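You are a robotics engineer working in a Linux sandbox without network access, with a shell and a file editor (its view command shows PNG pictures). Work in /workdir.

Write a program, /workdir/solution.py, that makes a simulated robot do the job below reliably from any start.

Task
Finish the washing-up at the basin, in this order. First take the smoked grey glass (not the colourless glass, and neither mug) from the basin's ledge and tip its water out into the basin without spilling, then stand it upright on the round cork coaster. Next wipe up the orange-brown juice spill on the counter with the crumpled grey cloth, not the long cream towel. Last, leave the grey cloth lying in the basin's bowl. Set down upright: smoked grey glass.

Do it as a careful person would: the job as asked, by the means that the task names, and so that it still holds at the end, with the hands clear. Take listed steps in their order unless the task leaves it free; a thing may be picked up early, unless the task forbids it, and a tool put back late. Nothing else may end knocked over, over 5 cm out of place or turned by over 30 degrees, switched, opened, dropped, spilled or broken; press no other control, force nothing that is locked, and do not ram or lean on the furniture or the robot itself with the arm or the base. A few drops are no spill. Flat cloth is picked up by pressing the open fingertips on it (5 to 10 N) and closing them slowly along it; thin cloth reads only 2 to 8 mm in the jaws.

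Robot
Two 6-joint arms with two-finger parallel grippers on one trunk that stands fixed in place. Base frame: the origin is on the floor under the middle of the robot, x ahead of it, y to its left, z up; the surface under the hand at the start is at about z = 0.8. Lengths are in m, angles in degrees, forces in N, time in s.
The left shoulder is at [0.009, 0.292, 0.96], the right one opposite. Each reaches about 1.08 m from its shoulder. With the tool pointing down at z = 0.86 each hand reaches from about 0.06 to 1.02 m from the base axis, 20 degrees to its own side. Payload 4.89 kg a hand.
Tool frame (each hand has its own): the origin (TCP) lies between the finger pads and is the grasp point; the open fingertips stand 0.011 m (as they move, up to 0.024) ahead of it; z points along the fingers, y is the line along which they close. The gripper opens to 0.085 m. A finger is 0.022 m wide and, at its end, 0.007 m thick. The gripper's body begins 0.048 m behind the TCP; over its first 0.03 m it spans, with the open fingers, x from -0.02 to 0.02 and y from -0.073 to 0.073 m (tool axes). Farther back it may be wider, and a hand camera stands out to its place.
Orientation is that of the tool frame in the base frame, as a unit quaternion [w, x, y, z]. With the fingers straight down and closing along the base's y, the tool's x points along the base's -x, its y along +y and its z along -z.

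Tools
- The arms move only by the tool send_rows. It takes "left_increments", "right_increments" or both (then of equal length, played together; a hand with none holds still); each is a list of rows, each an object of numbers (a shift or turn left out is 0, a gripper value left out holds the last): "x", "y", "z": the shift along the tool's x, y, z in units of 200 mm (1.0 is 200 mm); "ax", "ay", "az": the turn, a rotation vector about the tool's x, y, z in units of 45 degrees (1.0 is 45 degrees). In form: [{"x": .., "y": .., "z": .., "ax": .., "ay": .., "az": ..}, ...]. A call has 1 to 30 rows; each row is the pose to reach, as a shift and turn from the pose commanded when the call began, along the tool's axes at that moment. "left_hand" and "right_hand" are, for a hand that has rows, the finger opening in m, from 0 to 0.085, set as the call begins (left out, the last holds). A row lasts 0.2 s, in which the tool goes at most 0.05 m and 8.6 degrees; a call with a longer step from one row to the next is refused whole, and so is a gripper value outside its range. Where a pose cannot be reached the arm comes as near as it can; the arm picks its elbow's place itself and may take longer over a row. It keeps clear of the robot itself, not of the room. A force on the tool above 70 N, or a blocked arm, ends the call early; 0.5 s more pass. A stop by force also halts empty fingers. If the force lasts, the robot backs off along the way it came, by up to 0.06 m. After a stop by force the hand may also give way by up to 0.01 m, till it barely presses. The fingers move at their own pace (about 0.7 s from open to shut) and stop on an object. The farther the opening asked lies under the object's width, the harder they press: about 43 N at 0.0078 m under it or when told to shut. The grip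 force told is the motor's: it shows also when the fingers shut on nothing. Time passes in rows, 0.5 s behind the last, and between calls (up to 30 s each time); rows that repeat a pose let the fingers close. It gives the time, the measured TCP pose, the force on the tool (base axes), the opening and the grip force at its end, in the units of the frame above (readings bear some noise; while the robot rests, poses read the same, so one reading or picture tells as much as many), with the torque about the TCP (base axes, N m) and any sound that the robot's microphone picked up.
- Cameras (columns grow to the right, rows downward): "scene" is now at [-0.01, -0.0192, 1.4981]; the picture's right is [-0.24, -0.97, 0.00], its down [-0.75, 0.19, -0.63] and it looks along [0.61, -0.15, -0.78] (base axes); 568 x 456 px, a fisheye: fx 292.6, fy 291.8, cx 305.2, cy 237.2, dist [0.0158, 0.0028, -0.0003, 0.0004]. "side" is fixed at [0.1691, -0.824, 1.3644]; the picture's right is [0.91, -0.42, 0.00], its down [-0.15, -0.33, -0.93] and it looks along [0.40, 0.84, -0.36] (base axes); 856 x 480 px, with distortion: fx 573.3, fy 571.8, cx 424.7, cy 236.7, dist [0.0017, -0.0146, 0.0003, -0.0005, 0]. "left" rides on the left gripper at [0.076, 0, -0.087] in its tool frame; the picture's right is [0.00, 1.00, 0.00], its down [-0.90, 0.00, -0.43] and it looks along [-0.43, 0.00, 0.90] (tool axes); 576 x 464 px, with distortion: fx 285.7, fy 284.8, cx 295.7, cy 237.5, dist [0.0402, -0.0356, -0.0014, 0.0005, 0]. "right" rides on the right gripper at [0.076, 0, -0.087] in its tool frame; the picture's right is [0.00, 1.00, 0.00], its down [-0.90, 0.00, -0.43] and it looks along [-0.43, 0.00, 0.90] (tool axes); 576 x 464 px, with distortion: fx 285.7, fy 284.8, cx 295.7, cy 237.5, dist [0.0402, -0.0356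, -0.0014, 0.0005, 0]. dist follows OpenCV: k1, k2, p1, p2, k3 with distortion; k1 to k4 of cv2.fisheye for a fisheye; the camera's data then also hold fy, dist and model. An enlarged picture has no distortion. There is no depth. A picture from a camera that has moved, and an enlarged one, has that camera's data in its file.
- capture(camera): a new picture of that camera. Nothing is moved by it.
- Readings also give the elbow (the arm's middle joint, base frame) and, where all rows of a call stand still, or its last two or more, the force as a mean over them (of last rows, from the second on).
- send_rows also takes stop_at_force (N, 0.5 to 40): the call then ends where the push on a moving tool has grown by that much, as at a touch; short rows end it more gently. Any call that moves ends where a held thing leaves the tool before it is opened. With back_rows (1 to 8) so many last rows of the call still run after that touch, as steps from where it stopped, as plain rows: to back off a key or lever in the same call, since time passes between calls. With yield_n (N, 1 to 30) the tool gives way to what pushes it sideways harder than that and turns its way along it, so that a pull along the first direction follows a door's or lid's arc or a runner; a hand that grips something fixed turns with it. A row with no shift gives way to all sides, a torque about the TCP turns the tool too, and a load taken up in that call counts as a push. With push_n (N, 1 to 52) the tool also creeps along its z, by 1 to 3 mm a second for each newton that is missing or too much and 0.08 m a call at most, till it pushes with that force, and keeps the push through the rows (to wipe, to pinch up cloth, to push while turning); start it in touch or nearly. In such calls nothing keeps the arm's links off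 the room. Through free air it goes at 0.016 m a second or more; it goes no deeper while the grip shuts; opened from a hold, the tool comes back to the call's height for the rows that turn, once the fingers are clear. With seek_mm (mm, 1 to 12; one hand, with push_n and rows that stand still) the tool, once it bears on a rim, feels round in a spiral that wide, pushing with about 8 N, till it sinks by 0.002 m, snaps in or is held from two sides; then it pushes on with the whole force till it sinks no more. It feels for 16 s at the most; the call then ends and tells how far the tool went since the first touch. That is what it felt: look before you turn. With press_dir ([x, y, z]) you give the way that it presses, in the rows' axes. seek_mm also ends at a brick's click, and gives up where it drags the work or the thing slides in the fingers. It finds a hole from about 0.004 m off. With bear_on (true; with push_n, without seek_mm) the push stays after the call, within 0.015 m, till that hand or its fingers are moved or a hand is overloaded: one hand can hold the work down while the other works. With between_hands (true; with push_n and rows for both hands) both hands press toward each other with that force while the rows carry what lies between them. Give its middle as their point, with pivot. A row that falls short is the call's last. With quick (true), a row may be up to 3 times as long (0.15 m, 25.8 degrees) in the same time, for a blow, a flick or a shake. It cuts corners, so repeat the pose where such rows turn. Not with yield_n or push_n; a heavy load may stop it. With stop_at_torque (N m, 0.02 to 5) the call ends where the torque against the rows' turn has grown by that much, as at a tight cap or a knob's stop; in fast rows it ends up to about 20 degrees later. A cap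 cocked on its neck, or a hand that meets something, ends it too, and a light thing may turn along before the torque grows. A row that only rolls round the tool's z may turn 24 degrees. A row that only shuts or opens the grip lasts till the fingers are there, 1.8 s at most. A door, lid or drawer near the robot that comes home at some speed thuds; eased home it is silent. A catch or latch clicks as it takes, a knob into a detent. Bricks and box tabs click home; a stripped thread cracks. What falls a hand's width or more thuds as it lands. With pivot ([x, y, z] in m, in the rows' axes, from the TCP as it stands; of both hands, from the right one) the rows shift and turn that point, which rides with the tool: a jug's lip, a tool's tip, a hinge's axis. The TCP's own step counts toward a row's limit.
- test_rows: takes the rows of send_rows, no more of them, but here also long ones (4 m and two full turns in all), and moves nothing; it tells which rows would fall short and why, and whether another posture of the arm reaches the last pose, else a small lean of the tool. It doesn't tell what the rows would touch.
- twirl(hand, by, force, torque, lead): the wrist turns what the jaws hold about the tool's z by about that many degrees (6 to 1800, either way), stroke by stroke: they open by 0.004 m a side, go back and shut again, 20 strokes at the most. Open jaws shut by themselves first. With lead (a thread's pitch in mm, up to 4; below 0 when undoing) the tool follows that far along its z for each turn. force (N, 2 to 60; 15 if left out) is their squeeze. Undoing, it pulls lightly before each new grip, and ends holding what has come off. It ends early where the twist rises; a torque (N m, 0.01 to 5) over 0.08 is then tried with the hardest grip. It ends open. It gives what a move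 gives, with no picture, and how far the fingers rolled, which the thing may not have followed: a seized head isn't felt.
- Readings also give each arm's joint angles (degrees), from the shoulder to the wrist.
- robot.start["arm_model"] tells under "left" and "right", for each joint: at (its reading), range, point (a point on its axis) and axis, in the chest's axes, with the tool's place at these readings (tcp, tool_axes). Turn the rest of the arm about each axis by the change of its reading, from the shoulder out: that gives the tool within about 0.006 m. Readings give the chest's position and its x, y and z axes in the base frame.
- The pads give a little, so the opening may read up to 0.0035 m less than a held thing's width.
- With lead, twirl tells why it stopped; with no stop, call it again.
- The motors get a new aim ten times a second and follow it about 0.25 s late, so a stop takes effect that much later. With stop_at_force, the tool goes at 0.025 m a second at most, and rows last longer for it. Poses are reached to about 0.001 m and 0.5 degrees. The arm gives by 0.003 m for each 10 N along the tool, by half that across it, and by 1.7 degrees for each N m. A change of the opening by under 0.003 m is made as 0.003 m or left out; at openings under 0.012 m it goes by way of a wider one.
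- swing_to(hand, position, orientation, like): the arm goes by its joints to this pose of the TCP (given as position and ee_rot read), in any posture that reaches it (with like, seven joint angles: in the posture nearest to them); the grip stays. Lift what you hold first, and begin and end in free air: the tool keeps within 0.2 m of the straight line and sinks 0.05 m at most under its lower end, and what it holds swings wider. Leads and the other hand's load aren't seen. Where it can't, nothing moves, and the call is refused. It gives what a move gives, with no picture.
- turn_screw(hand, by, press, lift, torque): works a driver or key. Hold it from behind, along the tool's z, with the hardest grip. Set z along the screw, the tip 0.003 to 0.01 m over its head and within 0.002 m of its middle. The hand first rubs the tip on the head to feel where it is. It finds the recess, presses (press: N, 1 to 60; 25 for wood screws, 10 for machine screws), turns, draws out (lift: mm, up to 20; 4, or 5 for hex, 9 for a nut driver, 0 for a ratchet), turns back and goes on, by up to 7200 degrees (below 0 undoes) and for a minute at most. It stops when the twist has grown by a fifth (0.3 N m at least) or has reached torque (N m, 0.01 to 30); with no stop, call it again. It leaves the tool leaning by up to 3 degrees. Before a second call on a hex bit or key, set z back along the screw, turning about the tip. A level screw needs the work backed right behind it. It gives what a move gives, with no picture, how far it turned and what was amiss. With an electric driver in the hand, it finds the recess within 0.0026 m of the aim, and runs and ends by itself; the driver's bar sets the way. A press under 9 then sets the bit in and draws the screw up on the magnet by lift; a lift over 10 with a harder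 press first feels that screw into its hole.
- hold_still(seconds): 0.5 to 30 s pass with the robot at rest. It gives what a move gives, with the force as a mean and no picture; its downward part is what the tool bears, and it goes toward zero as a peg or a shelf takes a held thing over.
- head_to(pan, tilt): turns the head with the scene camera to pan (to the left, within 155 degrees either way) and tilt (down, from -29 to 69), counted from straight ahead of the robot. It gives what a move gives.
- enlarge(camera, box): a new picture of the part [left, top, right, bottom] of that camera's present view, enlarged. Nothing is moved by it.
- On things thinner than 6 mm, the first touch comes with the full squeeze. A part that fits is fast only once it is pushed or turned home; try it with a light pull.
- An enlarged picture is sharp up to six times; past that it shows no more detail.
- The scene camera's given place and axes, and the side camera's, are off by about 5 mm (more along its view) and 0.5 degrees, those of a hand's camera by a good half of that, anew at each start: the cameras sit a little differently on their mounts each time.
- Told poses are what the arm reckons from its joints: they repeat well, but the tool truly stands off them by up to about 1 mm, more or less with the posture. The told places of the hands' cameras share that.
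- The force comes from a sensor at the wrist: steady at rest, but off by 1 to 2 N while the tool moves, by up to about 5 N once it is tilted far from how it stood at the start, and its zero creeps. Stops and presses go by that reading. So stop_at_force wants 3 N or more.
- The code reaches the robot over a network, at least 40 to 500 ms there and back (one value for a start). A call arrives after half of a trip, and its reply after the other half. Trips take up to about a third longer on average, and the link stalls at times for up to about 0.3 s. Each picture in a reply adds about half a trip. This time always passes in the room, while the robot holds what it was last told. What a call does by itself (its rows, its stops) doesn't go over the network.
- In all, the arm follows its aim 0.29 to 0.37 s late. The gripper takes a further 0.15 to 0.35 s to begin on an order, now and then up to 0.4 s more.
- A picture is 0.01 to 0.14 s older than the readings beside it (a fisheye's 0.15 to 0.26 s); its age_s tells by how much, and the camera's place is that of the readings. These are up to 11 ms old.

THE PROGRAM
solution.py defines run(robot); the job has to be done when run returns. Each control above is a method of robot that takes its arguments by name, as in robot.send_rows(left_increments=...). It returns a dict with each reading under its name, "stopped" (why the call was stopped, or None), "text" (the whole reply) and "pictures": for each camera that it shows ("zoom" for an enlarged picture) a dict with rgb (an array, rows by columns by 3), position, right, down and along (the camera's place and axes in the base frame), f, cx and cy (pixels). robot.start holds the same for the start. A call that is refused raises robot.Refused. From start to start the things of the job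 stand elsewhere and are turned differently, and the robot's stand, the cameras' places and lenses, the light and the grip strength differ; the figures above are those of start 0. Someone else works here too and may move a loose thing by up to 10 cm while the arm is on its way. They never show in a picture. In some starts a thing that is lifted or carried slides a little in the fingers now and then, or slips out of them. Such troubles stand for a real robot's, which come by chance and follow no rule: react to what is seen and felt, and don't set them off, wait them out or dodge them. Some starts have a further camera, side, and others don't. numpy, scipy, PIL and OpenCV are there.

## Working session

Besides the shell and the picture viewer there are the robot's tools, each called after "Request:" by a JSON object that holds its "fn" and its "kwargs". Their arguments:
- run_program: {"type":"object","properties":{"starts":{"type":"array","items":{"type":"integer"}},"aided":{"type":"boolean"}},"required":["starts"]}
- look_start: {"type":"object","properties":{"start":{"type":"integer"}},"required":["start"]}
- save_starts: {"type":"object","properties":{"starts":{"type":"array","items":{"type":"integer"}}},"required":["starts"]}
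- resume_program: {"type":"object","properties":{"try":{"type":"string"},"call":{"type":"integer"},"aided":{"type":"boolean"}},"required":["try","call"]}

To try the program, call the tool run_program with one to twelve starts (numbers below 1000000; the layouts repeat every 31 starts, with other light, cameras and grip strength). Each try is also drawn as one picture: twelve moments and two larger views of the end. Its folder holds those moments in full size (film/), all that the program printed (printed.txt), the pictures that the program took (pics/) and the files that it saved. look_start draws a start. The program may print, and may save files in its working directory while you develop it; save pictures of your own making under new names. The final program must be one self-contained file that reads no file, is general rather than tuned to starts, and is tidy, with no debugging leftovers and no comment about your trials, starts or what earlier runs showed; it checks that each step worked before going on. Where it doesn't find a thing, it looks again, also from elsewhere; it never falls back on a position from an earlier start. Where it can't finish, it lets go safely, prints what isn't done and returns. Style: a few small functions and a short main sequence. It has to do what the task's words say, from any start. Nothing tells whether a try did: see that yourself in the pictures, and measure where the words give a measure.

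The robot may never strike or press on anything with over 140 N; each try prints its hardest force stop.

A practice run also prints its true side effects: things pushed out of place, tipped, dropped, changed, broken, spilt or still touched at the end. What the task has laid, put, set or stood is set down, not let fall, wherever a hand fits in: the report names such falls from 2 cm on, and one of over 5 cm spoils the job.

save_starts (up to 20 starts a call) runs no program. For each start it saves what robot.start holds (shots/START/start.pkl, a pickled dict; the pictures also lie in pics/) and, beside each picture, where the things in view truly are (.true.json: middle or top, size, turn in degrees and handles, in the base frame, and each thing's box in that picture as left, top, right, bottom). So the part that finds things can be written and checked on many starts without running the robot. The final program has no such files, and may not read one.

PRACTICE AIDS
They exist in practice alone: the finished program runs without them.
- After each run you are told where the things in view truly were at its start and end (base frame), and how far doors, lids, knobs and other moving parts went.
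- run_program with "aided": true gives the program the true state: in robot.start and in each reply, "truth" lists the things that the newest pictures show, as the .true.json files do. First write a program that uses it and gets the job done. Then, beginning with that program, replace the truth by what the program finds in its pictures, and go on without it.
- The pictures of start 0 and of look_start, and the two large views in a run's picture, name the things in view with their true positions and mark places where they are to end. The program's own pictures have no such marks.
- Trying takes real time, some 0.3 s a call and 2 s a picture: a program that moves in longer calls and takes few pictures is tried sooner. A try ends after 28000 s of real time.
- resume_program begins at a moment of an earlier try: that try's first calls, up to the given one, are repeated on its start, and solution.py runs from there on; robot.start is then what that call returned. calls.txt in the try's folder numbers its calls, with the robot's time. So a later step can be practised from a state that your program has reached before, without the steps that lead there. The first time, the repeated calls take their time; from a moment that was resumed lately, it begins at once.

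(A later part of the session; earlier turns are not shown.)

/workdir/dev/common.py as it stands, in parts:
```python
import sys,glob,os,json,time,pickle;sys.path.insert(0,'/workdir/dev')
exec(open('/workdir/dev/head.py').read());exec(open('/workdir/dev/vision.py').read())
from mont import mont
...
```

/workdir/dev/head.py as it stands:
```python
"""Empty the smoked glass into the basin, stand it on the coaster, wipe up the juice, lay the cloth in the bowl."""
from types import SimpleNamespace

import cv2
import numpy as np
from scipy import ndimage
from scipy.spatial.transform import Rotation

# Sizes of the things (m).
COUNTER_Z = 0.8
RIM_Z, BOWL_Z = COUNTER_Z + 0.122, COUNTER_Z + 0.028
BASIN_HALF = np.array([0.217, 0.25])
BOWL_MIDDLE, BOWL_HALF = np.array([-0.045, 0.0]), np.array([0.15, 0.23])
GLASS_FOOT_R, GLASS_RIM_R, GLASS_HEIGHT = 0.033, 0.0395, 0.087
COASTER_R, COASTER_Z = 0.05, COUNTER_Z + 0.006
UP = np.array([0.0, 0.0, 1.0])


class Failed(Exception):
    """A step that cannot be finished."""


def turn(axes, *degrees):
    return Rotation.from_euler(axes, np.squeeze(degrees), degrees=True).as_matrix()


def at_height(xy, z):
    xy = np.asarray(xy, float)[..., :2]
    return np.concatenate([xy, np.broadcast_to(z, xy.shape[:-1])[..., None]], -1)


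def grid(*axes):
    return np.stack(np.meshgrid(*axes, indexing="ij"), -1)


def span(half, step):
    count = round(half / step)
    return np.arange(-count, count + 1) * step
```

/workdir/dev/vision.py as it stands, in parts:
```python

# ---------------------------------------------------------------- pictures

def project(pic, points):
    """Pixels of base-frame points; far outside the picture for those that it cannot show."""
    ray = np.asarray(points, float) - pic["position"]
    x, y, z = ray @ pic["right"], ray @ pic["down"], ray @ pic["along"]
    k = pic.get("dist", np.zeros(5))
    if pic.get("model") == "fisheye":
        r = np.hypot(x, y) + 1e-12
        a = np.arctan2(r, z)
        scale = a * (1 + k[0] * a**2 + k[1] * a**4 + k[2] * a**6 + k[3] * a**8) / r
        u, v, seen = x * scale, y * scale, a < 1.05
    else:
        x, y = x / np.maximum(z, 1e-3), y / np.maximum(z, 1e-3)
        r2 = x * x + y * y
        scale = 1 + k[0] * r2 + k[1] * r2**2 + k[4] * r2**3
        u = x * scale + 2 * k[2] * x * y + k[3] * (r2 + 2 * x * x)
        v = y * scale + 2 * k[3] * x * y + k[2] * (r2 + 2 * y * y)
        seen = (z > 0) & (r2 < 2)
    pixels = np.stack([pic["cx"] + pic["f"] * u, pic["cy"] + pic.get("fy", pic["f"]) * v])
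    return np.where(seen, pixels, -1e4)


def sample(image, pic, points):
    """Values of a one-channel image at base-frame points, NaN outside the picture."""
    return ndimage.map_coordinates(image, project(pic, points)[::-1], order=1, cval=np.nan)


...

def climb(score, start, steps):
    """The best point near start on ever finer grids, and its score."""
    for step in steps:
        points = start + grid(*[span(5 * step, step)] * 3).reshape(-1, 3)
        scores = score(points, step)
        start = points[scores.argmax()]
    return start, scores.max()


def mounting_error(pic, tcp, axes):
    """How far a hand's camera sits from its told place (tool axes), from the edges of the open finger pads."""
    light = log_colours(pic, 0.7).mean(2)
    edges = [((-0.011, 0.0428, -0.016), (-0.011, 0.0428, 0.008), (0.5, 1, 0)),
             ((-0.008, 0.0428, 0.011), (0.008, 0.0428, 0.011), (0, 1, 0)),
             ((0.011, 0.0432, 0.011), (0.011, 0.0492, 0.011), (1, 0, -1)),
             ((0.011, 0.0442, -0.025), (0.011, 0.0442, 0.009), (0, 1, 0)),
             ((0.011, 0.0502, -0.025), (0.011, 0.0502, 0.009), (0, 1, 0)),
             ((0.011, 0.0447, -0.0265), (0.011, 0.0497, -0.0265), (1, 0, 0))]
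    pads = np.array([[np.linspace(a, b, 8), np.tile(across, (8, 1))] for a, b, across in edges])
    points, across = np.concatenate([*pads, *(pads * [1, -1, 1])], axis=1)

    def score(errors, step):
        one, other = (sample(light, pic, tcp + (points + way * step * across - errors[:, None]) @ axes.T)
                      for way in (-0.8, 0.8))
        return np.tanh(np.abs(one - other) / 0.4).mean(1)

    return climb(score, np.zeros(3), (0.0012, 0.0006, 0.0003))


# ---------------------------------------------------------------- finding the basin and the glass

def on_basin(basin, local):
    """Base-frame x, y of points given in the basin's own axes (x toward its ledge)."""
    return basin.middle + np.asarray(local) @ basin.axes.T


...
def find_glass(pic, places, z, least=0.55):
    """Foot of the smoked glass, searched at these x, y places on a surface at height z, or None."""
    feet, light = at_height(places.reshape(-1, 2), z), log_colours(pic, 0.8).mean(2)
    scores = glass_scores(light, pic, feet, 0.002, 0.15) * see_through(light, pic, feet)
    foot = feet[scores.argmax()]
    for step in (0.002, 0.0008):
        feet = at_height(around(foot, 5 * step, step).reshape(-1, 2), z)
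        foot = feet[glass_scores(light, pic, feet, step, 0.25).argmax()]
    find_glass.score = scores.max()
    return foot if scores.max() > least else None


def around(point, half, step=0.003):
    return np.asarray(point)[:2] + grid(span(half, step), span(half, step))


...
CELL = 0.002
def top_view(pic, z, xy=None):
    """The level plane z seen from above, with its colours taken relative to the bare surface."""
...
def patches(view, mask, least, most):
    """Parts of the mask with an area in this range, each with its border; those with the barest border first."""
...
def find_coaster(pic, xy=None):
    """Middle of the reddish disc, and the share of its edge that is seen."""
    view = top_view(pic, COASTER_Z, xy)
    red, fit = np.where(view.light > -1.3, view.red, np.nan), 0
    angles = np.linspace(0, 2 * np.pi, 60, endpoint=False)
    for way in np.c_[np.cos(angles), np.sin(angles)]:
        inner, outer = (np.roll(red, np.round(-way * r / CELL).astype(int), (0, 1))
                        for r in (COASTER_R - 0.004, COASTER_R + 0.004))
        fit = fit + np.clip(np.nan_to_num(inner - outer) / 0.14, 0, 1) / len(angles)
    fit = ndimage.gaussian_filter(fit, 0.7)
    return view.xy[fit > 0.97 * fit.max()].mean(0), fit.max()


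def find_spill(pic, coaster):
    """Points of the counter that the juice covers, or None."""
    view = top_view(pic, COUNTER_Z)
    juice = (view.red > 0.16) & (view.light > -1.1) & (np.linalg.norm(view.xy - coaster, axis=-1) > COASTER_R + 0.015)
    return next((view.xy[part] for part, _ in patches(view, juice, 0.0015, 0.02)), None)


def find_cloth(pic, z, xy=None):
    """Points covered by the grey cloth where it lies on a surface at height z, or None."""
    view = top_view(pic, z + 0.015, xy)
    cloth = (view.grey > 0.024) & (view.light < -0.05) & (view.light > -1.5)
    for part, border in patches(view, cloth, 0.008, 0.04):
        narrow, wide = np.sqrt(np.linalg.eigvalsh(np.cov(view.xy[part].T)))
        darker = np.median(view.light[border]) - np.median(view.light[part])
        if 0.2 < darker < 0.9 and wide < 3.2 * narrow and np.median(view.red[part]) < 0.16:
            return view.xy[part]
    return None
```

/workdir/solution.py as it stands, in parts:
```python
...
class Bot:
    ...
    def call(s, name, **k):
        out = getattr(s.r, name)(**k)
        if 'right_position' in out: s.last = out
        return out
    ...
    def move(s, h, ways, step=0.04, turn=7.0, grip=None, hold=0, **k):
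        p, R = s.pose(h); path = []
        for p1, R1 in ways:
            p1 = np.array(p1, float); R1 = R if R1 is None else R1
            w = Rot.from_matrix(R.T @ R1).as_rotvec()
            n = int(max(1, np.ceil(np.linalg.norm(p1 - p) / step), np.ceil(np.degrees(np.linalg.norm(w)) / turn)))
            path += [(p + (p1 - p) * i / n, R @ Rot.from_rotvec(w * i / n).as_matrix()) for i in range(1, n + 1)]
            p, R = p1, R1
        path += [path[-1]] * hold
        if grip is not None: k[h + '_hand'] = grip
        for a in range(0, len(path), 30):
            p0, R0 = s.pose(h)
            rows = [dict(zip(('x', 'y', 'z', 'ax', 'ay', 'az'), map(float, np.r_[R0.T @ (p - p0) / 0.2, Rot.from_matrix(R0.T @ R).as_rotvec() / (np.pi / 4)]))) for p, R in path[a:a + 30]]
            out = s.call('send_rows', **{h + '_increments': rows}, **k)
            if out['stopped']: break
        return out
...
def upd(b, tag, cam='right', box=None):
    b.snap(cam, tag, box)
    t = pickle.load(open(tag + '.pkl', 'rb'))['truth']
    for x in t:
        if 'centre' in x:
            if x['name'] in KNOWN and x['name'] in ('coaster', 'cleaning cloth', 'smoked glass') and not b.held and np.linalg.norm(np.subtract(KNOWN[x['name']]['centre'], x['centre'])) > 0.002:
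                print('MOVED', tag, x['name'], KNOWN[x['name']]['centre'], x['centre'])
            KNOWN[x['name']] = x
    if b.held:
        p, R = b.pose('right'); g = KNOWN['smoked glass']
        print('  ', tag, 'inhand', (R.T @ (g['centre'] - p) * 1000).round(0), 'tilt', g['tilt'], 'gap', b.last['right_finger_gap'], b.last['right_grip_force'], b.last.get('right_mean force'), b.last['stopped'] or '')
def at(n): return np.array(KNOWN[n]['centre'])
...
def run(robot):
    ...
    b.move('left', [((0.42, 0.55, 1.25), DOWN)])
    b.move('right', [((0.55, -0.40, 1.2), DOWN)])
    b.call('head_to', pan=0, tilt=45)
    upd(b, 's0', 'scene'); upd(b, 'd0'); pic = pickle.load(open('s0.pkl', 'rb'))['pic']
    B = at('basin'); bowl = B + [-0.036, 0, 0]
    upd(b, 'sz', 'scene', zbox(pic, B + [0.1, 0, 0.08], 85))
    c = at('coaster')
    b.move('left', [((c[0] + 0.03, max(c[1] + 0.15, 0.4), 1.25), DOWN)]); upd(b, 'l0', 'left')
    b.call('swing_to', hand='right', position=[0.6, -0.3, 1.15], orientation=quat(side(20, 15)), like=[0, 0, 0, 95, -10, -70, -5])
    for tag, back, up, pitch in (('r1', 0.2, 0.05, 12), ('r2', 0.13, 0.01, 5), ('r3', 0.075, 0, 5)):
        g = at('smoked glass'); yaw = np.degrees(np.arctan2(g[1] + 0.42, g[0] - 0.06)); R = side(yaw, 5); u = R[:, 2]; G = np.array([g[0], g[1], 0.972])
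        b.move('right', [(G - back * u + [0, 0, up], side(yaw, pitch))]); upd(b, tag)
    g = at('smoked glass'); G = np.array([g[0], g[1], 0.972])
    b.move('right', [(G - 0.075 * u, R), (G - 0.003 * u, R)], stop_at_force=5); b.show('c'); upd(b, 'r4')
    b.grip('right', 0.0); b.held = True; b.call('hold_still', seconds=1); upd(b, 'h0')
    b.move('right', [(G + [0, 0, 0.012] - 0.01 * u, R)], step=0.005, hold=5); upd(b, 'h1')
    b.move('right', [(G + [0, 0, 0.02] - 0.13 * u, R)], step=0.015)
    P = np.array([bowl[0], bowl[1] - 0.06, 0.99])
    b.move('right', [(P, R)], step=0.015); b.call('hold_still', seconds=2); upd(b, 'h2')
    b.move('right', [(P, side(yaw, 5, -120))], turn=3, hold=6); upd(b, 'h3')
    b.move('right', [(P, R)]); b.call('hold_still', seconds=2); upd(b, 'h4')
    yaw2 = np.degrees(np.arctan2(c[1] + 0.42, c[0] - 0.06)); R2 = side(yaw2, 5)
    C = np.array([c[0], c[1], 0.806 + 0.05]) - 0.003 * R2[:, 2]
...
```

```bash
cd /workdir; python3 - <<'E'
s=open('dev/head.py').read()
s=s.replace('''BOWL_MIDDLE, BOWL_HALF = np.array([-0.045, 0.0]), np.array([0.15, 0.23])
''','')
s=s.replace('''class Failed(Exception):
    """A step that cannot be finished."""
''','''class Failed(Exception):
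    """A step that cannot be finished."""


class Retry(Failed):
    """A step that went wrong and is worth beginning again."""
''')
open('dev/head.py','w').write(s)
s=open('dev/vision.py').read()
s=s.replace("    find_glass.score = scores.max()\n","")
s=s.replace("""    for step in steps:
        points = start + grid(*[span(5 * step, step)] * 3).reshape(-1, 3)
        scores = score(points, step)
        start = points[scores.argmax()]
    return start, scores.max()
""","XX")
a=s.index('def climb');b=s.index('def mounting_error');s=s[:a]+s[b:]
a=s.index('\n    def score(errors');b=s.index('# ---------------------------------------------------------------- finding the basin')
s=s[:a]+'''    error = np.zeros(3)
    for step in (0.0012, 0.0006, 0.0003):
        errors = error + grid(*[span(5 * step, step)] * 3).reshape(-1, 3)
        one, other = (sample(light, pic, tcp + (points + way * step * across - errors[:, None]) @ axes.T)
                      for way in (-0.8, 0.8))
        error = errors[np.tanh(np.nan_to_num(np.abs(one - other)) / 0.4).mean(1).argmax()]
    return error


'''+s[b:]
s=s.replace('"""Middle of the reddish disc, and the share of its edge that is seen."""','"""Middle of the reddish disc, or None if too little of its edge is seen."""')
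s=s.replace("return view.xy[fit > 0.97 * fit.max()].mean(0), fit.max()","return view.xy[fit > 0.97 * fit.max()].mean(0) if fit.max() > 0.7 else None")
a=s.index('def find_spill')
s=s[:a]+'''def off_coaster(view, coaster):
    return np.linalg.norm(view.xy - coaster, axis=-1) > COASTER_R + 0.035


def find_spill(pic, coaster):
    """Points of the counter that the juice covers, or None."""
    view = top_view(pic, COUNTER_Z)
    juice = (view.red > 0.16) & (view.light > -1.1) & off_coaster(view, coaster)
    return next((view.xy[part] for part, _ in patches(view, juice, 0.0015, 0.02)), None)


def juice_left(pic, spill, coaster):
    """Area of the juice that is still on and round the place of the spill, or None if that place is hidden."""
    view = top_view(pic, COUNTER_Z, around(spill.mean(0), np.ptp(spill, axis=0).max() / 2 + 0.04, CELL))
    juice = (view.red > 0.055) & (view.light > -1.1) & off_coaster(view, coaster)
    return juice.sum() * CELL**2 if (view.bare | juice).mean() > 0.8 else None


def find_cloth(pic, coaster, z=COUNTER_Z, xy=None):
    """Points covered by the grey cloth where it lies on a surface at height z, or None."""
    view = top_view(pic, z + 0.015, xy)
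    cloth = (view.grey > 0.024) & (view.light < -0.05) & (view.light > -1.5) & off_coaster(view, coaster)
    for part, border in patches(view, cloth, 0.008, 0.04):
        narrow, wide = np.sqrt(np.linalg.eigvalsh(np.cov(view.xy[part].T)))
        darker = np.median(view.light[border]) - np.median(view.light[part])
        if 0.2 < darker < 0.9 and wide < 3.2 * narrow and np.median(view.red[part]) < 0.16:
            return view.xy[part]
    return None
'''
open('dev/vision.py','w').write(s)
E
cat > dev/motion.py <<'E'


# ---------------------------------------------------------------- moving the robot

def level_hand(yaw, pitch=5, roll=0):
    """Tool axes with the fingers nearly level and the camera on top."""
    return turn("ZY", yaw, pitch) @ np.array([[0, 0, 1], [0, -1, 0], [1, 0, 0]]) @ turn("z", roll)


def downward_hand(yaw=0, lean=0):
    """Tool axes with the fingers down, their tips leaning forward."""
    return turn("ZY", yaw, -lean) @ np.diag([-1, 1, -1])


OPEN = 0.085
ARM_BASE = np.array([0.06, -0.42])
LOOKOUT = np.array([0.47, 0.3, 1.34]), downward_hand(0, -15)
OVERVIEW = np.array([0.55, -0.36, 1.17]), downward_hand()
LEVEL_READY = np.array([0.64, -0.2, 1.17]), level_hand(20, 15)
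# Poses and joint angles that lead from the right arm's fingers-down posture to its fingers-level posture.
WRIST_FLIP = [(*OVERVIEW, [-7, -1, 0, 87, 86, 90, -7]),
              (np.array([0.46, -0.06, 1.27]), level_hand(105, 15, -40), [0, 0, 0, 88, 44, 21, 4]),
              (*LEVEL_READY, [1, 0, 0, 98, -8, -72, -5])]


class Rig:
    """The robot and its latest readings. The right hand does the work; the left one only looks."""

    def __init__(self, robot):
        self.robot, self.state = robot, robot.start
        self.held = None

    def call(self, control, **arguments):
        reply = getattr(self.robot, control)(**arguments)
        if "right_position" in reply:
            self.state = reply
        return reply

    def pose(self, hand="right"):
        axes = Rotation.from_quat(np.roll(self.state[f"{hand}_ee_rot"], -1)).as_matrix()
        return np.array(self.state[f"{hand}_position"]), axes

    def move(self, goal, axes=None, hand="right", step=0.04, degrees=7, **options):
        """Goes straight to a pose. Returns whether a touch that was asked for ended the move."""
        axes = self.pose(hand)[1] if axes is None else axes
        count = np.inf
        while count > 28:
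            tcp, start = self.pose(hand)
            shift, spin = start.T @ (goal - tcp), np.degrees(Rotation.from_matrix(start.T @ axes).as_rotvec())
            count = int(max(np.linalg.norm(shift) / step, np.linalg.norm(spin) / degrees)) + 1
            shares = np.minimum(np.arange(1, min(count, 28) + 2), min(count, 28)) / count
            rows = [dict(zip(("x", "y", "z", "ax", "ay", "az"), (share * np.r_[shift / 0.2, spin / 45]).tolist()))
                    for share in shares]
            stopped = self.call("send_rows", **{f"{hand}_increments": rows}, **options)["stopped"]
            self.check_grip()
            if stopped and "stop_at_force" in options:
                return True
            if stopped:
                raise Retry(stopped)
            if np.linalg.norm(tcp + start @ shift * shares[-1] - self.pose(hand)[0]) > 0.025:
                raise Retry("the arm fell short of its goal")
        return False

    def rise_to(self, z, **options):
        if self.pose()[0][2] < z - 0.01:
            self.move(at_height(self.pose()[0], z), **options)

    def grip(self, opening, rows=1, **options):
        self.call("send_rows", right_increments=[{}] * rows, right_hand=opening, **options)

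    def hold(self, name, gaps):
        """Notes what the fingers have closed on, and where; it is held while their gap stays in this range."""
        self.held = SimpleNamespace(name=name, gaps=gaps, taken_at=self.pose())
        self.check_grip()

    def check_grip(self):
        if self.held and not self.held.gaps[0] < self.state["right_finger_gap"] < self.held.gaps[1]:
            name, self.held = self.held.name, None
            raise Retry(f"the {name} is not in the fingers")

    def flip_wrist(self, level):
        """Swings the empty right hand to its fingers-level or its fingers-down posture, unless it is in that one."""
        if level == (self.state["right_joint angles"][5] < 0):
            return
        first, *rest = WRIST_FLIP if level else WRIST_FLIP[::-1]
        self.rise_to(1.05)
        self.move(*first[:2])
        for position, axes, joints in rest:
            self.call("swing_to", hand="right", position=position.tolist(), like=joints,
                      orientation=np.roll(Rotation.from_matrix(axes).as_quat(), 1).tolist())

    def look(self, camera, point=None, half=0.3):
        """A new picture; if a point is given and in view, enlarged to show about half metres round it."""
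        pic = self.call("capture", camera=camera)["pictures"][camera]
        if point is None:
            return pic
        middle, size = project(pic, point), pic["f"] * half / np.linalg.norm(point - pic["position"])
        box = np.clip([middle - size, middle + size], 0, pic["rgb"].shape[1::-1]).astype(int)
        if (box[1] - box[0]).min() < 20:
            return pic
        return self.call("enlarge", camera=camera, box=box.ravel().tolist())["pictures"]["zoom"]


def views(rig, camera, *zoom):
    """Pictures by this camera, then by the head and by the left hand from ever other places."""
    yield rig.look(camera, *zoom)
    for pan, tilt, shift in ((5, 50, (0, 0, 0)), (-20, 45, (0.1, -0.12, 0)), (15, 38, (-0.05, 0.1, -0.06))):
        rig.call("head_to", pan=pan, tilt=tilt)
        yield rig.look("scene", *zoom)
        rig.move(LOOKOUT[0] + shift, LOOKOUT[1], hand="left")
        pic = rig.look("left", *zoom)
        rig.move(*LOOKOUT, hand="left")
        yield pic


def search(rig, name, find, camera, *zoom):
    for pic in views(rig, camera, *zoom):
        found = find(pic)
        if found is not None:
            return found
    raise Failed(f"the {name} was not found")


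def touch_down(rig, z, force):
    """Lowers the hand till it bears on something near height z. A touch far above that has to be felt twice."""
    rig.move(at_height(rig.pose()[0], z + 0.035), step=0.02)
    for _ in range(2):
        if not rig.move(at_height(rig.pose()[0], z - 0.03), step=0.004, stop_at_force=force):
            raise Retry("no surface was felt")
        if rig.pose()[0][2] < z + 0.01:
            return


def set_down(rig, z, opening=OPEN):
    """Lowers what is held till it rests, opens the fingers and draws them back."""
    touch_down(rig, z, 4)
    rig.held = None
    rig.grip(opening, rows=3)
    tcp, axes = rig.pose()
    rig.move(tcp - 0.08 * axes[:, 2], step=0.015)


def let_go(rig):
    """Puts what is held back where it was taken from, and lifts the hand clear."""
    if rig.held:
        place, axes = rig.held.taken_at
        before = place - 0.13 * axes[:, 2]
        rig.rise_to(1.07, step=0.02)
        rig.move(at_height(before, 1.07), axes, step=0.03)
        rig.move(before + 0.02 * UP, step=0.02)
        rig.move(place + 0.035 * UP, step=0.015)
        set_down(rig, place[2])
    rig.rise_to(1.07)


# ---------------------------------------------------------------- the glass

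GLASS_CARRY_Z = 1.01
STANDOFF = 0.075


def survey(rig):
    """Moves both hands out of the head's view and finds the basin and the smoked glass on its ledge."""
    rig.move(*LOOKOUT, hand="left")
    rig.move(*OVERVIEW)
    rig.call("head_to", pan=0, tilt=45)
    basin = search(rig, "basin", find_basin, "scene")
    ledge = on_basin(basin, grid(np.arange(0.115, 0.215, 0.003), span(BASIN_HALF[1], 0.003)))
    glass = search(rig, "smoked glass", lambda pic: find_glass(pic, ledge, RIM_Z, 0.68),
                   "scene", at_height(on_basin(basin, (0.15, 0)), RIM_Z))
    return SimpleNamespace(basin=basin, glass=glass, coaster=None, cloth=None, spill=None, camera_error=None)


def over_basin(basin, point, margin=0.0):
    return (np.abs((point[:2] - basin.middle) @ basin.axes) < BASIN_HALF + margin).all()


def glass_grip(foot):
    """Pose of the hand that holds a glass on this foot by its middle, pointing away from the arm's base."""
    away = foot[:2] - ARM_BASE
    axes = level_hand(np.degrees(np.arctan2(away[1], away[0])))
    return foot + 0.05 * UP - 0.003 * axes[:, 2], axes


def hand_view(rig, room):
    """A picture by the right hand, with the camera's place corrected by where it shows the open fingers."""
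    pic, (tcp, axes) = rig.look("right"), rig.pose()
    if room.camera_error is None:
        room.camera_error = mounting_error(pic, tcp, axes)
    return dict(pic, position=pic["position"] + axes @ room.camera_error)


def sight_glass(rig, room, distance):
    """Brings the hand to this distance before the glass and finds it anew. Returns whether it was where expected."""
    expected, (tcp, axes) = room.glass, glass_grip(room.glass)
    post = tcp - distance * axes[:, 2] + 0.4 * (distance - STANDOFF) * UP
    rig.move(at_height(post, max(post[2], rig.pose()[0][2])), axes)
    rig.move(post, step=0.03)
    seen = find_glass(hand_view(rig, room), around(expected, 0.12), expected[2])
    room.glass = seen if seen is not None else search(
        rig, "smoked glass", lambda pic: find_glass(pic, around(expected, 0.15), expected[2], 0.68), "scene", expected)
    return seen is not None and np.linalg.norm(seen - expected) < 0.015


def take_glass(rig, room):
    """Sights the glass from ever nearer, closes on it, lifts it and draws it clear."""
    rig.flip_wrist(level=True)
    rig.grip(OPEN)
    if np.linalg.norm(rig.pose()[0] - room.glass) > 0.3:
        sight_glass(rig, room, 0.2)
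    if not any(sight_glass(rig, room, STANDOFF) for _ in range(4)):
        raise Retry("the glass was not seen twice at one place")
    tcp, axes = glass_grip(room.glass)
    rig.move(tcp - STANDOFF * axes[:, 2], axes)
    if rig.move(tcp, step=0.02, stop_at_force=5):
        raise Retry("the hand met something on its way to the glass")
    rig.grip(0.0)
    rig.hold("glass", (0.064, 0.081))
    rig.move(tcp + 0.015 * UP - 0.01 * axes[:, 2], step=0.005)
    if over_basin(room.basin, room.glass, 0.03):
        rig.move(tcp + 0.02 * UP - 0.13 * axes[:, 2], step=0.015)


def pour(rig, room):
    """Tips the glass past level over the bowl, until a tipping no longer makes it lighter."""
    spot, upright = at_height(on_basin(room.basin, (-0.036, -0.06)), 0.99), rig.pose()[1]
    if not over_basin(room.basin, rig.pose()[0], 0.1):
        rig.rise_to(GLASS_CARRY_Z, step=0.015)
    rig.move(spot, step=0.015)
    rig.move(spot, upright @ turn("z", -120), degrees=3)
    rig.call("hold_still", seconds=1.5)
    tipped = rig.pose()[1][2, 0] < -0.3
    rig.move(spot, upright)
    if not tipped:
        raise Retry("the glass did not tip far enough")


def stand_on_coaster(rig, room):
    """Carries the glass to the coaster, looking for that again on the way, sets it down and checks its place."""
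    rig.rise_to(GLASS_CARRY_Z, step=0.02)
    coaster = search(rig, "coaster", find_coaster, "left")
    way = coaster - rig.pose()[0][:2]
    if np.linalg.norm(way) > 0.2:
        tcp, axes = glass_grip(at_height(coaster - 0.15 * way / np.linalg.norm(way), COASTER_Z))
        rig.move(at_height(tcp, GLASS_CARRY_Z), axes, step=0.03)
        coaster = search(rig, "coaster", find_coaster, "left")
    room.glass = at_height(coaster, COASTER_Z)
    tcp, axes = glass_grip(room.glass)
    rig.move(at_height(tcp, GLASS_CARRY_Z), axes, step=0.03)
    set_down(rig, tcp[2])
    pic = hand_view(rig, room)
    foot, room.coaster = find_glass(pic, around(coaster, 0.06), COASTER_Z), find_coaster(pic, around(coaster, 0.2, CELL))
    if room.coaster is None:
        room.coaster = search(rig, "coaster", find_coaster, "left")
    if foot is None or np.linalg.norm(foot[:2] - room.coaster) > 0.017:
        raise Retry("the glass does not stand on the coaster")


# ---------------------------------------------------------------- the cloth

CLOTH_CARRY_Z = 0.98


def within_room(room, point):
    """The nearest x, y at which the downward hand keeps clear of the glass and of the basin's walls."""
    places = around(point, 0.15, 0.002).reshape(-1, 2)
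    outside = np.abs((places - room.basin.middle) @ room.basin.axes) - BASIN_HALF
    free = (outside > (0.07, 0.095)).any(1) & (np.linalg.norm(places - room.coaster, axis=1) > 0.13)
    return places[np.where(free, np.linalg.norm(places - point[:2], axis=1), np.inf).argmin()]


def take_cloth(rig, room):
    """Finds the cloth and the spill from above, sights the cloth from nearer, and pinches it up."""
    rig.flip_wrist(level=False)
    rig.grip(OPEN)
    rig.rise_to(1.07)
    rig.move(*OVERVIEW)
    if room.spill is None:
        room.spill = search(rig, "spill", lambda pic: find_spill(pic, room.coaster), "right")
    cloth = search(rig, "grey cloth", lambda pic: find_cloth(pic, room.coaster), "right").mean(0)
    for z in (1.0, 0.92, 0.92, 0.92):
        rig.move(at_height(within_room(room, cloth), z), step=0.03)
        seen = find_cloth(rig.look("right"), room.coaster, xy=around(cloth, 0.25, CELL))
        if seen is None:
            raise Retry("the cloth is not under the hand")
        expected, cloth = cloth, seen.mean(0)
        if z < 1 and np.linalg.norm(cloth - expected) < 0.02:
            break
    room.cloth = within_room(room, cloth)
    rig.move(at_height(room.cloth, 0.92))
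    touch_down(rig, COUNTER_Z + 0.025, 5)
    for opening in (0.06, 0.04, 0.02, 0.0):
        rig.grip(opening, rows=3, push_n=6)
    rig.hold("cloth", (0.0015, 0.05))
    rig.rise_to(CLOTH_CARRY_Z, step=0.02)


def lanes(spill, across):
    """Corners of a zigzag over the spill, with its lanes side by side along this axis."""
    low, high = spill.min(0), spill.max(0)
    ends, corners = [low[1 - across] - 0.015, high[1 - across] + 0.015], []
    for lane in np.linspace(low[across] + 0.005, high[across] - 0.005, int((high - low)[across] / 0.025) + 1):
        corners += [np.insert([end], across, lane) for end in ends]
        ends.reverse()
    return corners


def wipe_spill(rig, room):
    """Wipes the spill lengthwise and crosswise, and again while juice is seen."""
    middle = room.spill.mean(0)
    for _ in range(3):
        rig.rise_to(CLOTH_CARRY_Z, step=0.02)
        rig.move(at_height(within_room(room, middle), CLOTH_CARRY_Z), downward_hand(), step=0.03)
        touch_down(rig, COUNTER_Z + 0.035, 5)
        for corner in lanes(room.spill, 1) + lanes(room.spill, 0) + [middle]:
            rig.move(at_height(within_room(room, corner), rig.pose()[0][2]), downward_hand(), step=0.012, push_n=8)
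        rig.rise_to(CLOTH_CARRY_Z, step=0.02)
        rig.move(at_height(within_room(room, middle + (0.16, -0.12)), CLOTH_CARRY_Z + 0.02), step=0.03)
        left = search(rig, "wiped place", lambda pic: juice_left(pic, room.spill, room.coaster),
                      "scene", at_height(middle, COUNTER_Z), 0.15)
        if left < 3e-5:
            return
    raise Failed("juice is left on the counter")


def lay_in_bowl(rig, room):
    """Lays the cloth on the bowl's floor beside the plug, takes the hand away and checks that it lies there."""
    spot = on_basin(room.basin, (-0.04, -0.06))
    rig.rise_to(1.09, step=0.02)
    rig.move(at_height(spot, 1.09), downward_hand(30, 20), step=0.03)
    set_down(rig, BOWL_Z + 0.04, opening=0.06)
    rig.rise_to(1.09, step=0.02)
    rig.move(*OVERVIEW)
    cloth = search(rig, "grey cloth", lambda pic: find_cloth(pic, room.coaster, BOWL_Z, around(spot, 0.2, CELL)),
                   "scene", at_height(spot, BOWL_Z))
    if not over_basin(room.basin, cloth.mean(0), -0.06):
        raise Retry("the cloth does not lie in the bowl")


# ---------------------------------------------------------------- the job

STEPS = [("empty the smoked glass into the basin", take_glass, pour),
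         ("stand the glass on the coaster", take_glass, stand_on_coaster),
         ("wipe up the juice", take_cloth, wipe_spill),
         ("lay the cloth in the bowl", take_cloth, lay_in_bowl)]


def carry_out(rig, room, take, step):
    """Does a step with its thing in the hand, taking that anew whenever it was missed or lost."""
    for tries_left in reversed(range(4)):
        try:
            if not rig.held:
                take(rig, room)
            return step(rig, room)
        except (Retry, rig.robot.Refused):
            if not tries_left:
                raise


def run(robot):
    rig, to_do = Rig(robot), list(STEPS)
    try:
        room = survey(rig)
        while to_do:
            carry_out(rig, room, *to_do[0][1:])
            to_do.pop(0)
    except (Failed, robot.Refused) as trouble:
        print(f"Not done: {'; '.join(name for name, *_ in to_do)} ({trouble}).")
        try:
            let_go(rig)
        except (Failed, robot.Refused) as trouble:
            print(f"The hand could not be cleared ({trouble}).")
E
cat > dev/logger.py <<'E'


# ---- development logging (not part of the final program)
import pickle as _pk
_log = open("log.txt", "w", buffering=1)
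_n = [0, 0]
def _fmt(v):
    if v is None or isinstance(v, (bool, np.bool_)): return str(v)
    if isinstance(v, SimpleNamespace): return "middle %s score %.2f" % (v.middle.round(3), v.score)
    v = np.asarray(v)
    return "n=%d cm2 mean %s ptp %s" % (len(v) * 0.04, v.mean(0).round(3), np.ptp(v, axis=0).round(3)) if v.ndim == 2 else str(v.round(5 if v.ndim == 0 else 4))
def _wrap(name):
    f = globals()[name]
    def g(*a, **k):
        out = f(*a, **k); print("    >", name, _fmt(out), file=_log); return out
    globals()[name] = g
for _name in ("find_basin", "find_glass", "find_coaster", "find_spill", "find_cloth", "juice_left", "mounting_error"): _wrap(_name)
_call = Rig.call
def _logged(self, control, **a):
    _n[0] += 1
    try:
        r = _call(self, control, **a)
    except Exception as e:
        print(_n[0], control, "REFUSED", e, file=_log); print("REFUSED", control, str(e)[:80]); raise
    s = self.state
    opt = {k: (len(v) if k.endswith("increments") else v) for k, v in a.items() if k not in ("orientation", "like", "position")}
    if control in ("capture", "enlarge"):
        pic = next(iter(r["pictures"].values())); _n[1] += 1
        _pk.dump(dict(pic=pic, state={k: v for k, v in s.items() if k not in ("pictures", "arm_model")}, truth=r.get("truth")), open("p%03d.pkl" % _n[0], "wb"))
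        print(_n[0], control, opt, file=_log)
    else:
        print(_n[0], "t", s["t"], control, *opt.values(), s["right_position"], "F", s.get("right_mean force", s["right_force"]), "gap", s["right_finger_gap"], s["right_grip_force"],
              (r["stopped"] or "")[:150], r.get("sound") or "", "SHORT" if "reach" in r["text"] else "", file=_log)
    return r
Rig.call = _logged
def _init(self, why):
    Exception.__init__(self, why); print("!!", type(self).__name__, why, file=_log); print("!!", _n[0], type(self).__name__, why[:100])
Failed.__init__ = _init
E
cat > build.sh <<'E'
cd /workdir; cat dev/head.py dev/vision.py dev/motion.py > final.py
if [ "$1" = final ]; then cp final.py solution.py; else cat final.py dev/logger.py > solution.py; fi
python3 -m pyflakes solution.py 2>/dev/null; python3 -c "import ast;ast.parse(open('solution.py').read())"; awk 'length>120{print FILENAME": "FNR" long"}' final.py; wc -l final.py
E
sh build.sh; cd /tmp; python3 -c "
import sys;sys.path.insert(0,'/workdir');import final as f,numpy as np
print(f.lanes(np.array([[0.44,-0.3],[0.505,-0.22]]),1),f.lanes(np.array([[0.44,-0.3],[0.505,-0.22]]),0))"
```

```text
final.py: 492 long
612 final.py
[array([ 0.425, -0.295]), array([ 0.52 , -0.295]), array([ 0.52      , -0.27166667]), array([ 0.425     , -0.27166667]), array([ 0.425     , -0.24833333]), array([ 0.52      , -0.24833333]), array([ 0.52 , -0.225]), array([ 0.425, -0.225])] [array([ 0.445, -0.315]), array([ 0.445, -0.205]), array([ 0.4725, -0.205 ]), array([ 0.4725, -0.315 ]), array([ 0.5  , -0.315]), array([ 0.5  , -0.205])]
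```

Request:
{"fn": "run_program", "kwargs": {"starts": [0,9,17,26]}}

```text
start 0: the program ran to its end; ended at 170 s after 148 calls; force stops 0; side effects: none; picture: runs/006_start0/film.png
truly, at the start (base frame, m): smoked glass middle [1.004, -0.125, 0.966], turned -90.0 degrees; basin middle [0.831, 0.05, 0.861], turned -90.0 degrees; coaster middle [0.376, 0.332, 0.803], turned 151.0 degrees; cleaning cloth middle [0.685, -0.332, 0.815], its own corners [[0.628, -0.324, 0.822], [0.712, -0.346, 0.834], [0.745, -0.263, 0.804], [0.665, -0.257, 0.813]], 41% lying open; basin bowl top [0.795, 0.05, 0.828], turned -90.0 degrees
truly, at the end (base frame, m): smoked glass middle [0.373, 0.335, 0.85], turned -39.0 degrees; basin middle [0.831, 0.05, 0.861], turned -90.0 degrees; coaster middle [0.376, 0.332, 0.803], turned 151.0 degrees; cleaning cloth middle [0.685, -0.332, 0.815], its own corners [[0.628, -0.324, 0.822], [0.712, -0.346, 0.834], [0.745, -0.263, 0.804], [0.665, -0.257, 0.813]], 41% lying open; basin bowl top [0.795, 0.05, 0.828], turned -90.0 degrees
truly, parts that move: dish soap pump slides from 0 (shut) to 14 (open) mm: -0 at the start, -0 to -0 on the way, -0 at the end; tap lever turns from 0 (shut) to 24 (open) degrees: -0 at the start, -0 to -0 on the way, -0 at the end; tap heat collar turns from -45 (shut) to 45 (open) degrees: -33 at the start, -33 to -33 on the way, -33 at the end; pop-up plug slides from 0 (shut) to 11 (open) mm: -0 at the start, -0 to -0 on the way, -0 at the end; top left vanity drawer slides from 0 (shut) to 465 (open) mm: 0 at the start, 0 to 0 on the way, 0 at the end; second left vanity drawer slides from 0 (shut) to 465 (open) mm: 0 at the start, 0 to 0 on the way, 0 at the end
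!! 36 Retry the glass does not stand on the coaster
!! 76 Retry the glass was not seen twice at one place
!! 116 Retry the glass was not seen twice at one place
!! 147 Retry the glass does not stand on the coaster
Not done: stand the glass on the coaster; wipe up the juice; lay the cloth in the bowl (the glass does not stand on the coaster).

start 9: the program ran to its end; ended at 189 s after 109 calls; force stops 0; side effects: none; picture: runs/006_start9/film.png
truly, at the start (base frame, m): smoked glass middle [0.983, -0.008, 0.966], turned -81.0 degrees; basin middle [0.831, 0.2, 0.861], turned -90.0 degrees; coaster middle [0.308, 0.352, 0.803], turned -109.0 degrees; cleaning cloth middle [0.685, -0.182, 0.815], its own corners [[0.628, -0.174, 0.822], [0.712, -0.196, 0.834], [0.746, -0.113, 0.804], [0.665, -0.107, 0.813]], 41% lying open; basin bowl top [0.795, 0.2, 0.828], turned -90.0 degrees
truly, at the end (base frame, m): smoked glass middle [0.31, 0.346, 0.85], turned -32.0 degrees; basin middle [0.831, 0.2, 0.861], turned -90.0 degrees; coaster middle [0.308, 0.352, 0.803], turned -109.0 degrees; cleaning cloth middle [0.779, 0.155, 0.843], its own corners [[0.763, 0.029, 0.831], [0.816, 0.154, 0.872], [0.796, 0.212, 0.835], [0.749, 0.204, 0.832]], 45% lying open; basin bowl top [0.795, 0.2, 0.828], turned -90.0 degrees; dish soap pump middle [0.839, -0.408, 0.968], slid to -0.0 (shut 0.0, open 0.014); dish soap bottle middle [0.841, -0.412, 0.874], turned -152.0 degrees
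truly, parts that move: dish soap pump slides from 0 (shut) to 14 (open) mm: -0 at the start, -0 to -0 on the way, -0 at the end; hand wash pump slides from 0 (shut) to 14 (open) mm: -0 at the start, -0 to -0 on the way, -0 at the end; tap lever turns from 0 (shut) to 24 (open) degrees: -0 at the start, -0 to -0 on the way, -0 at the end; tap heat collar turns from -45 (shut) to 45 (open) degrees: -33 at the start, -33 to -33 on the way, -33 at the end; pop-up plug slides from 0 (shut) to 11 (open) mm: -0 at the start, -0 to -0 on the way, -0 at the end; top left vanity drawer slides from 0 (shut) to 465 (open) mm: 0 at the start, 0 to 0 on the way, 0 at the end; top right vanity drawer slides from 0 (shut) to 465 (open) mm: 0 at the start, 0 to 0 on the way, 0 at the end; second right vanity drawer slides from 0 (shut) to 465 (open) mm: 0 at the start, 0 to 0 on the way, 0 at the end
!! 109 Failed the grey cloth was not found
Not done: lay the cloth in the bowl (the grey cloth was not found).

start 17: the program ran to its end; ended at 178 s after 88 calls; force stops 0; side effects: none; picture: runs/006_start17/film.png
truly, at the start (base frame, m): smoked glass middle [0.996, -0.008, 0.966], turned 160.0 degrees; basin middle [0.831, 0.2, 0.861], turned -90.0 degrees; coaster middle [0.344, 0.086, 0.803], turned 14.0 degrees; cleaning cloth middle [0.685, -0.182, 0.815], its own corners [[0.628, -0.174, 0.822], [0.712, -0.196, 0.834], [0.746, -0.113, 0.804], [0.665, -0.107, 0.813]], 41% lying open; basin bowl top [0.795, 0.2, 0.828], turned -90.0 degrees
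truly, at the end (base frame, m): smoked glass middle [0.342, 0.084, 0.85], turned -170.0 degrees; basin middle [0.831, 0.2, 0.861], turned -90.0 degrees; coaster middle [0.344, 0.086, 0.803], turned 14.0 degrees; cleaning cloth middle [0.786, 0.146, 0.847], its own corners [[0.8, 0.092, 0.831], [0.859, 0.084, 0.831], [0.77, 0.176, 0.831], [0.735, 0.155, 0.831]], 33% lying open; basin bowl top [0.795, 0.2, 0.828], turned -90.0 degrees; dish soap pump middle [0.839, -0.408, 0.968], slid to -0.0 (shut 0.0, open 0.014); dish soap bottle middle [0.841, -0.412, 0.874], turned -152.0 degrees
truly, parts that move: dish soap pump slides from 0 (shut) to 14 (open) mm: -0 at the start, -0 to -0 on the way, -0 at the end; hand wash pump slides from 0 (shut) to 14 (open) mm: -0 at the start, -0 to -0 on the way, -0 at the end; tap lever turns from 0 (shut) to 24 (open) degrees: -0 at the start, -0 to -0 on the way, -0 at the end; tap heat collar turns from -45 (shut) to 45 (open) degrees: -33 at the start, -33 to -33 on the way, -33 at the end; pop-up plug slides from 0 (shut) to 11 (open) mm: -0 at the start, -0 to -0 on the way, -0 at the end; top right vanity drawer slides from 0 (shut) to 465 (open) mm: 0 at the start, 0 to 0 on the way, 0 at the end; second right vanity drawer slides from 0 (shut) to 465 (open) mm: 0 at the start, 0 to 0 on the way, 0 at the end; third right vanity drawer slides from 0 (shut) to 465 (open) mm: 0 at the start, 0 to 0 on the way, 0 at the end

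start 26: the program ran to its end; ended at 193 s after 109 calls; force stops 0; side effects: none; picture: runs/006_start26/film.png
truly, at the start (base frame, m): smoked glass middle [1.026, -0.096, 0.966], turned -12.0 degrees; basin middle [0.881, 0.1, 0.861], turned -90.0 degrees; coaster middle [0.508, 0.395, 0.803], turned 52.0 degrees; cleaning cloth middle [0.735, -0.282, 0.815], its own corners [[0.678, -0.274, 0.822], [0.762, -0.296, 0.834], [0.796, -0.213, 0.804], [0.715, -0.207, 0.813]], 41% lying open; basin bowl top [0.845, 0.1, 0.828], turned -90.0 degrees
truly, at the end (base frame, m): smoked glass middle [0.506, 0.396, 0.85], turned 32.0 degrees; basin middle [0.881, 0.1, 0.861], turned -90.0 degrees; coaster middle [0.508, 0.395, 0.803], turned 52.0 degrees; cleaning cloth middle [0.834, 0.049, 0.845], its own corners [[0.845, -0.013, 0.831], [0.905, -0.018, 0.833], [0.787, 0.1, 0.835], [0.79, 0.068, 0.833]], 37% lying open; basin bowl top [0.845, 0.1, 0.828], turned -90.0 degrees; dish soap pump middle [0.889, -0.508, 0.968], slid to -0.0 (shut 0.0, open 0.014)
truly, parts that move: dish soap pump slides from 0 (shut) to 14 (open) mm: -0 at the start, -0 to -0 on the way, -0 at the end; tap lever turns from 0 (shut) to 24 (open) degrees: -0 at the start, -0 to -0 on the way, -0 at the end; tap heat collar turns from -45 (shut) to 45 (open) degrees: -33 at the start, -33 to -33 on the way, -33 at the end; pop-up plug slides from 0 (shut) to 11 (open) mm: -0 at the start, -0 to -0 on the way, -0 at the end; hand wash pump slides from 0 (shut) to 14 (open) mm: -0 at the start, -0 to -0 on the way, -0 at the end; top left vanity drawer slides from 0 (shut) to 465 (open) mm: 0 at the start, 0 to 0 on the way, 0 at the end; second left vanity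 drawer slides from 0 (shut) to 465 (open) mm: 0 at the start, 0 to 0 on the way, 0 at the end; top right vanity drawer slides from 0 (shut) to 465 (open) mm: 0 at the start, 0 to 0 on the way, 0 at the end
!! 109 Failed the grey cloth was not found
Not done: lay the cloth in the bowl (the grey cloth was not found).
```

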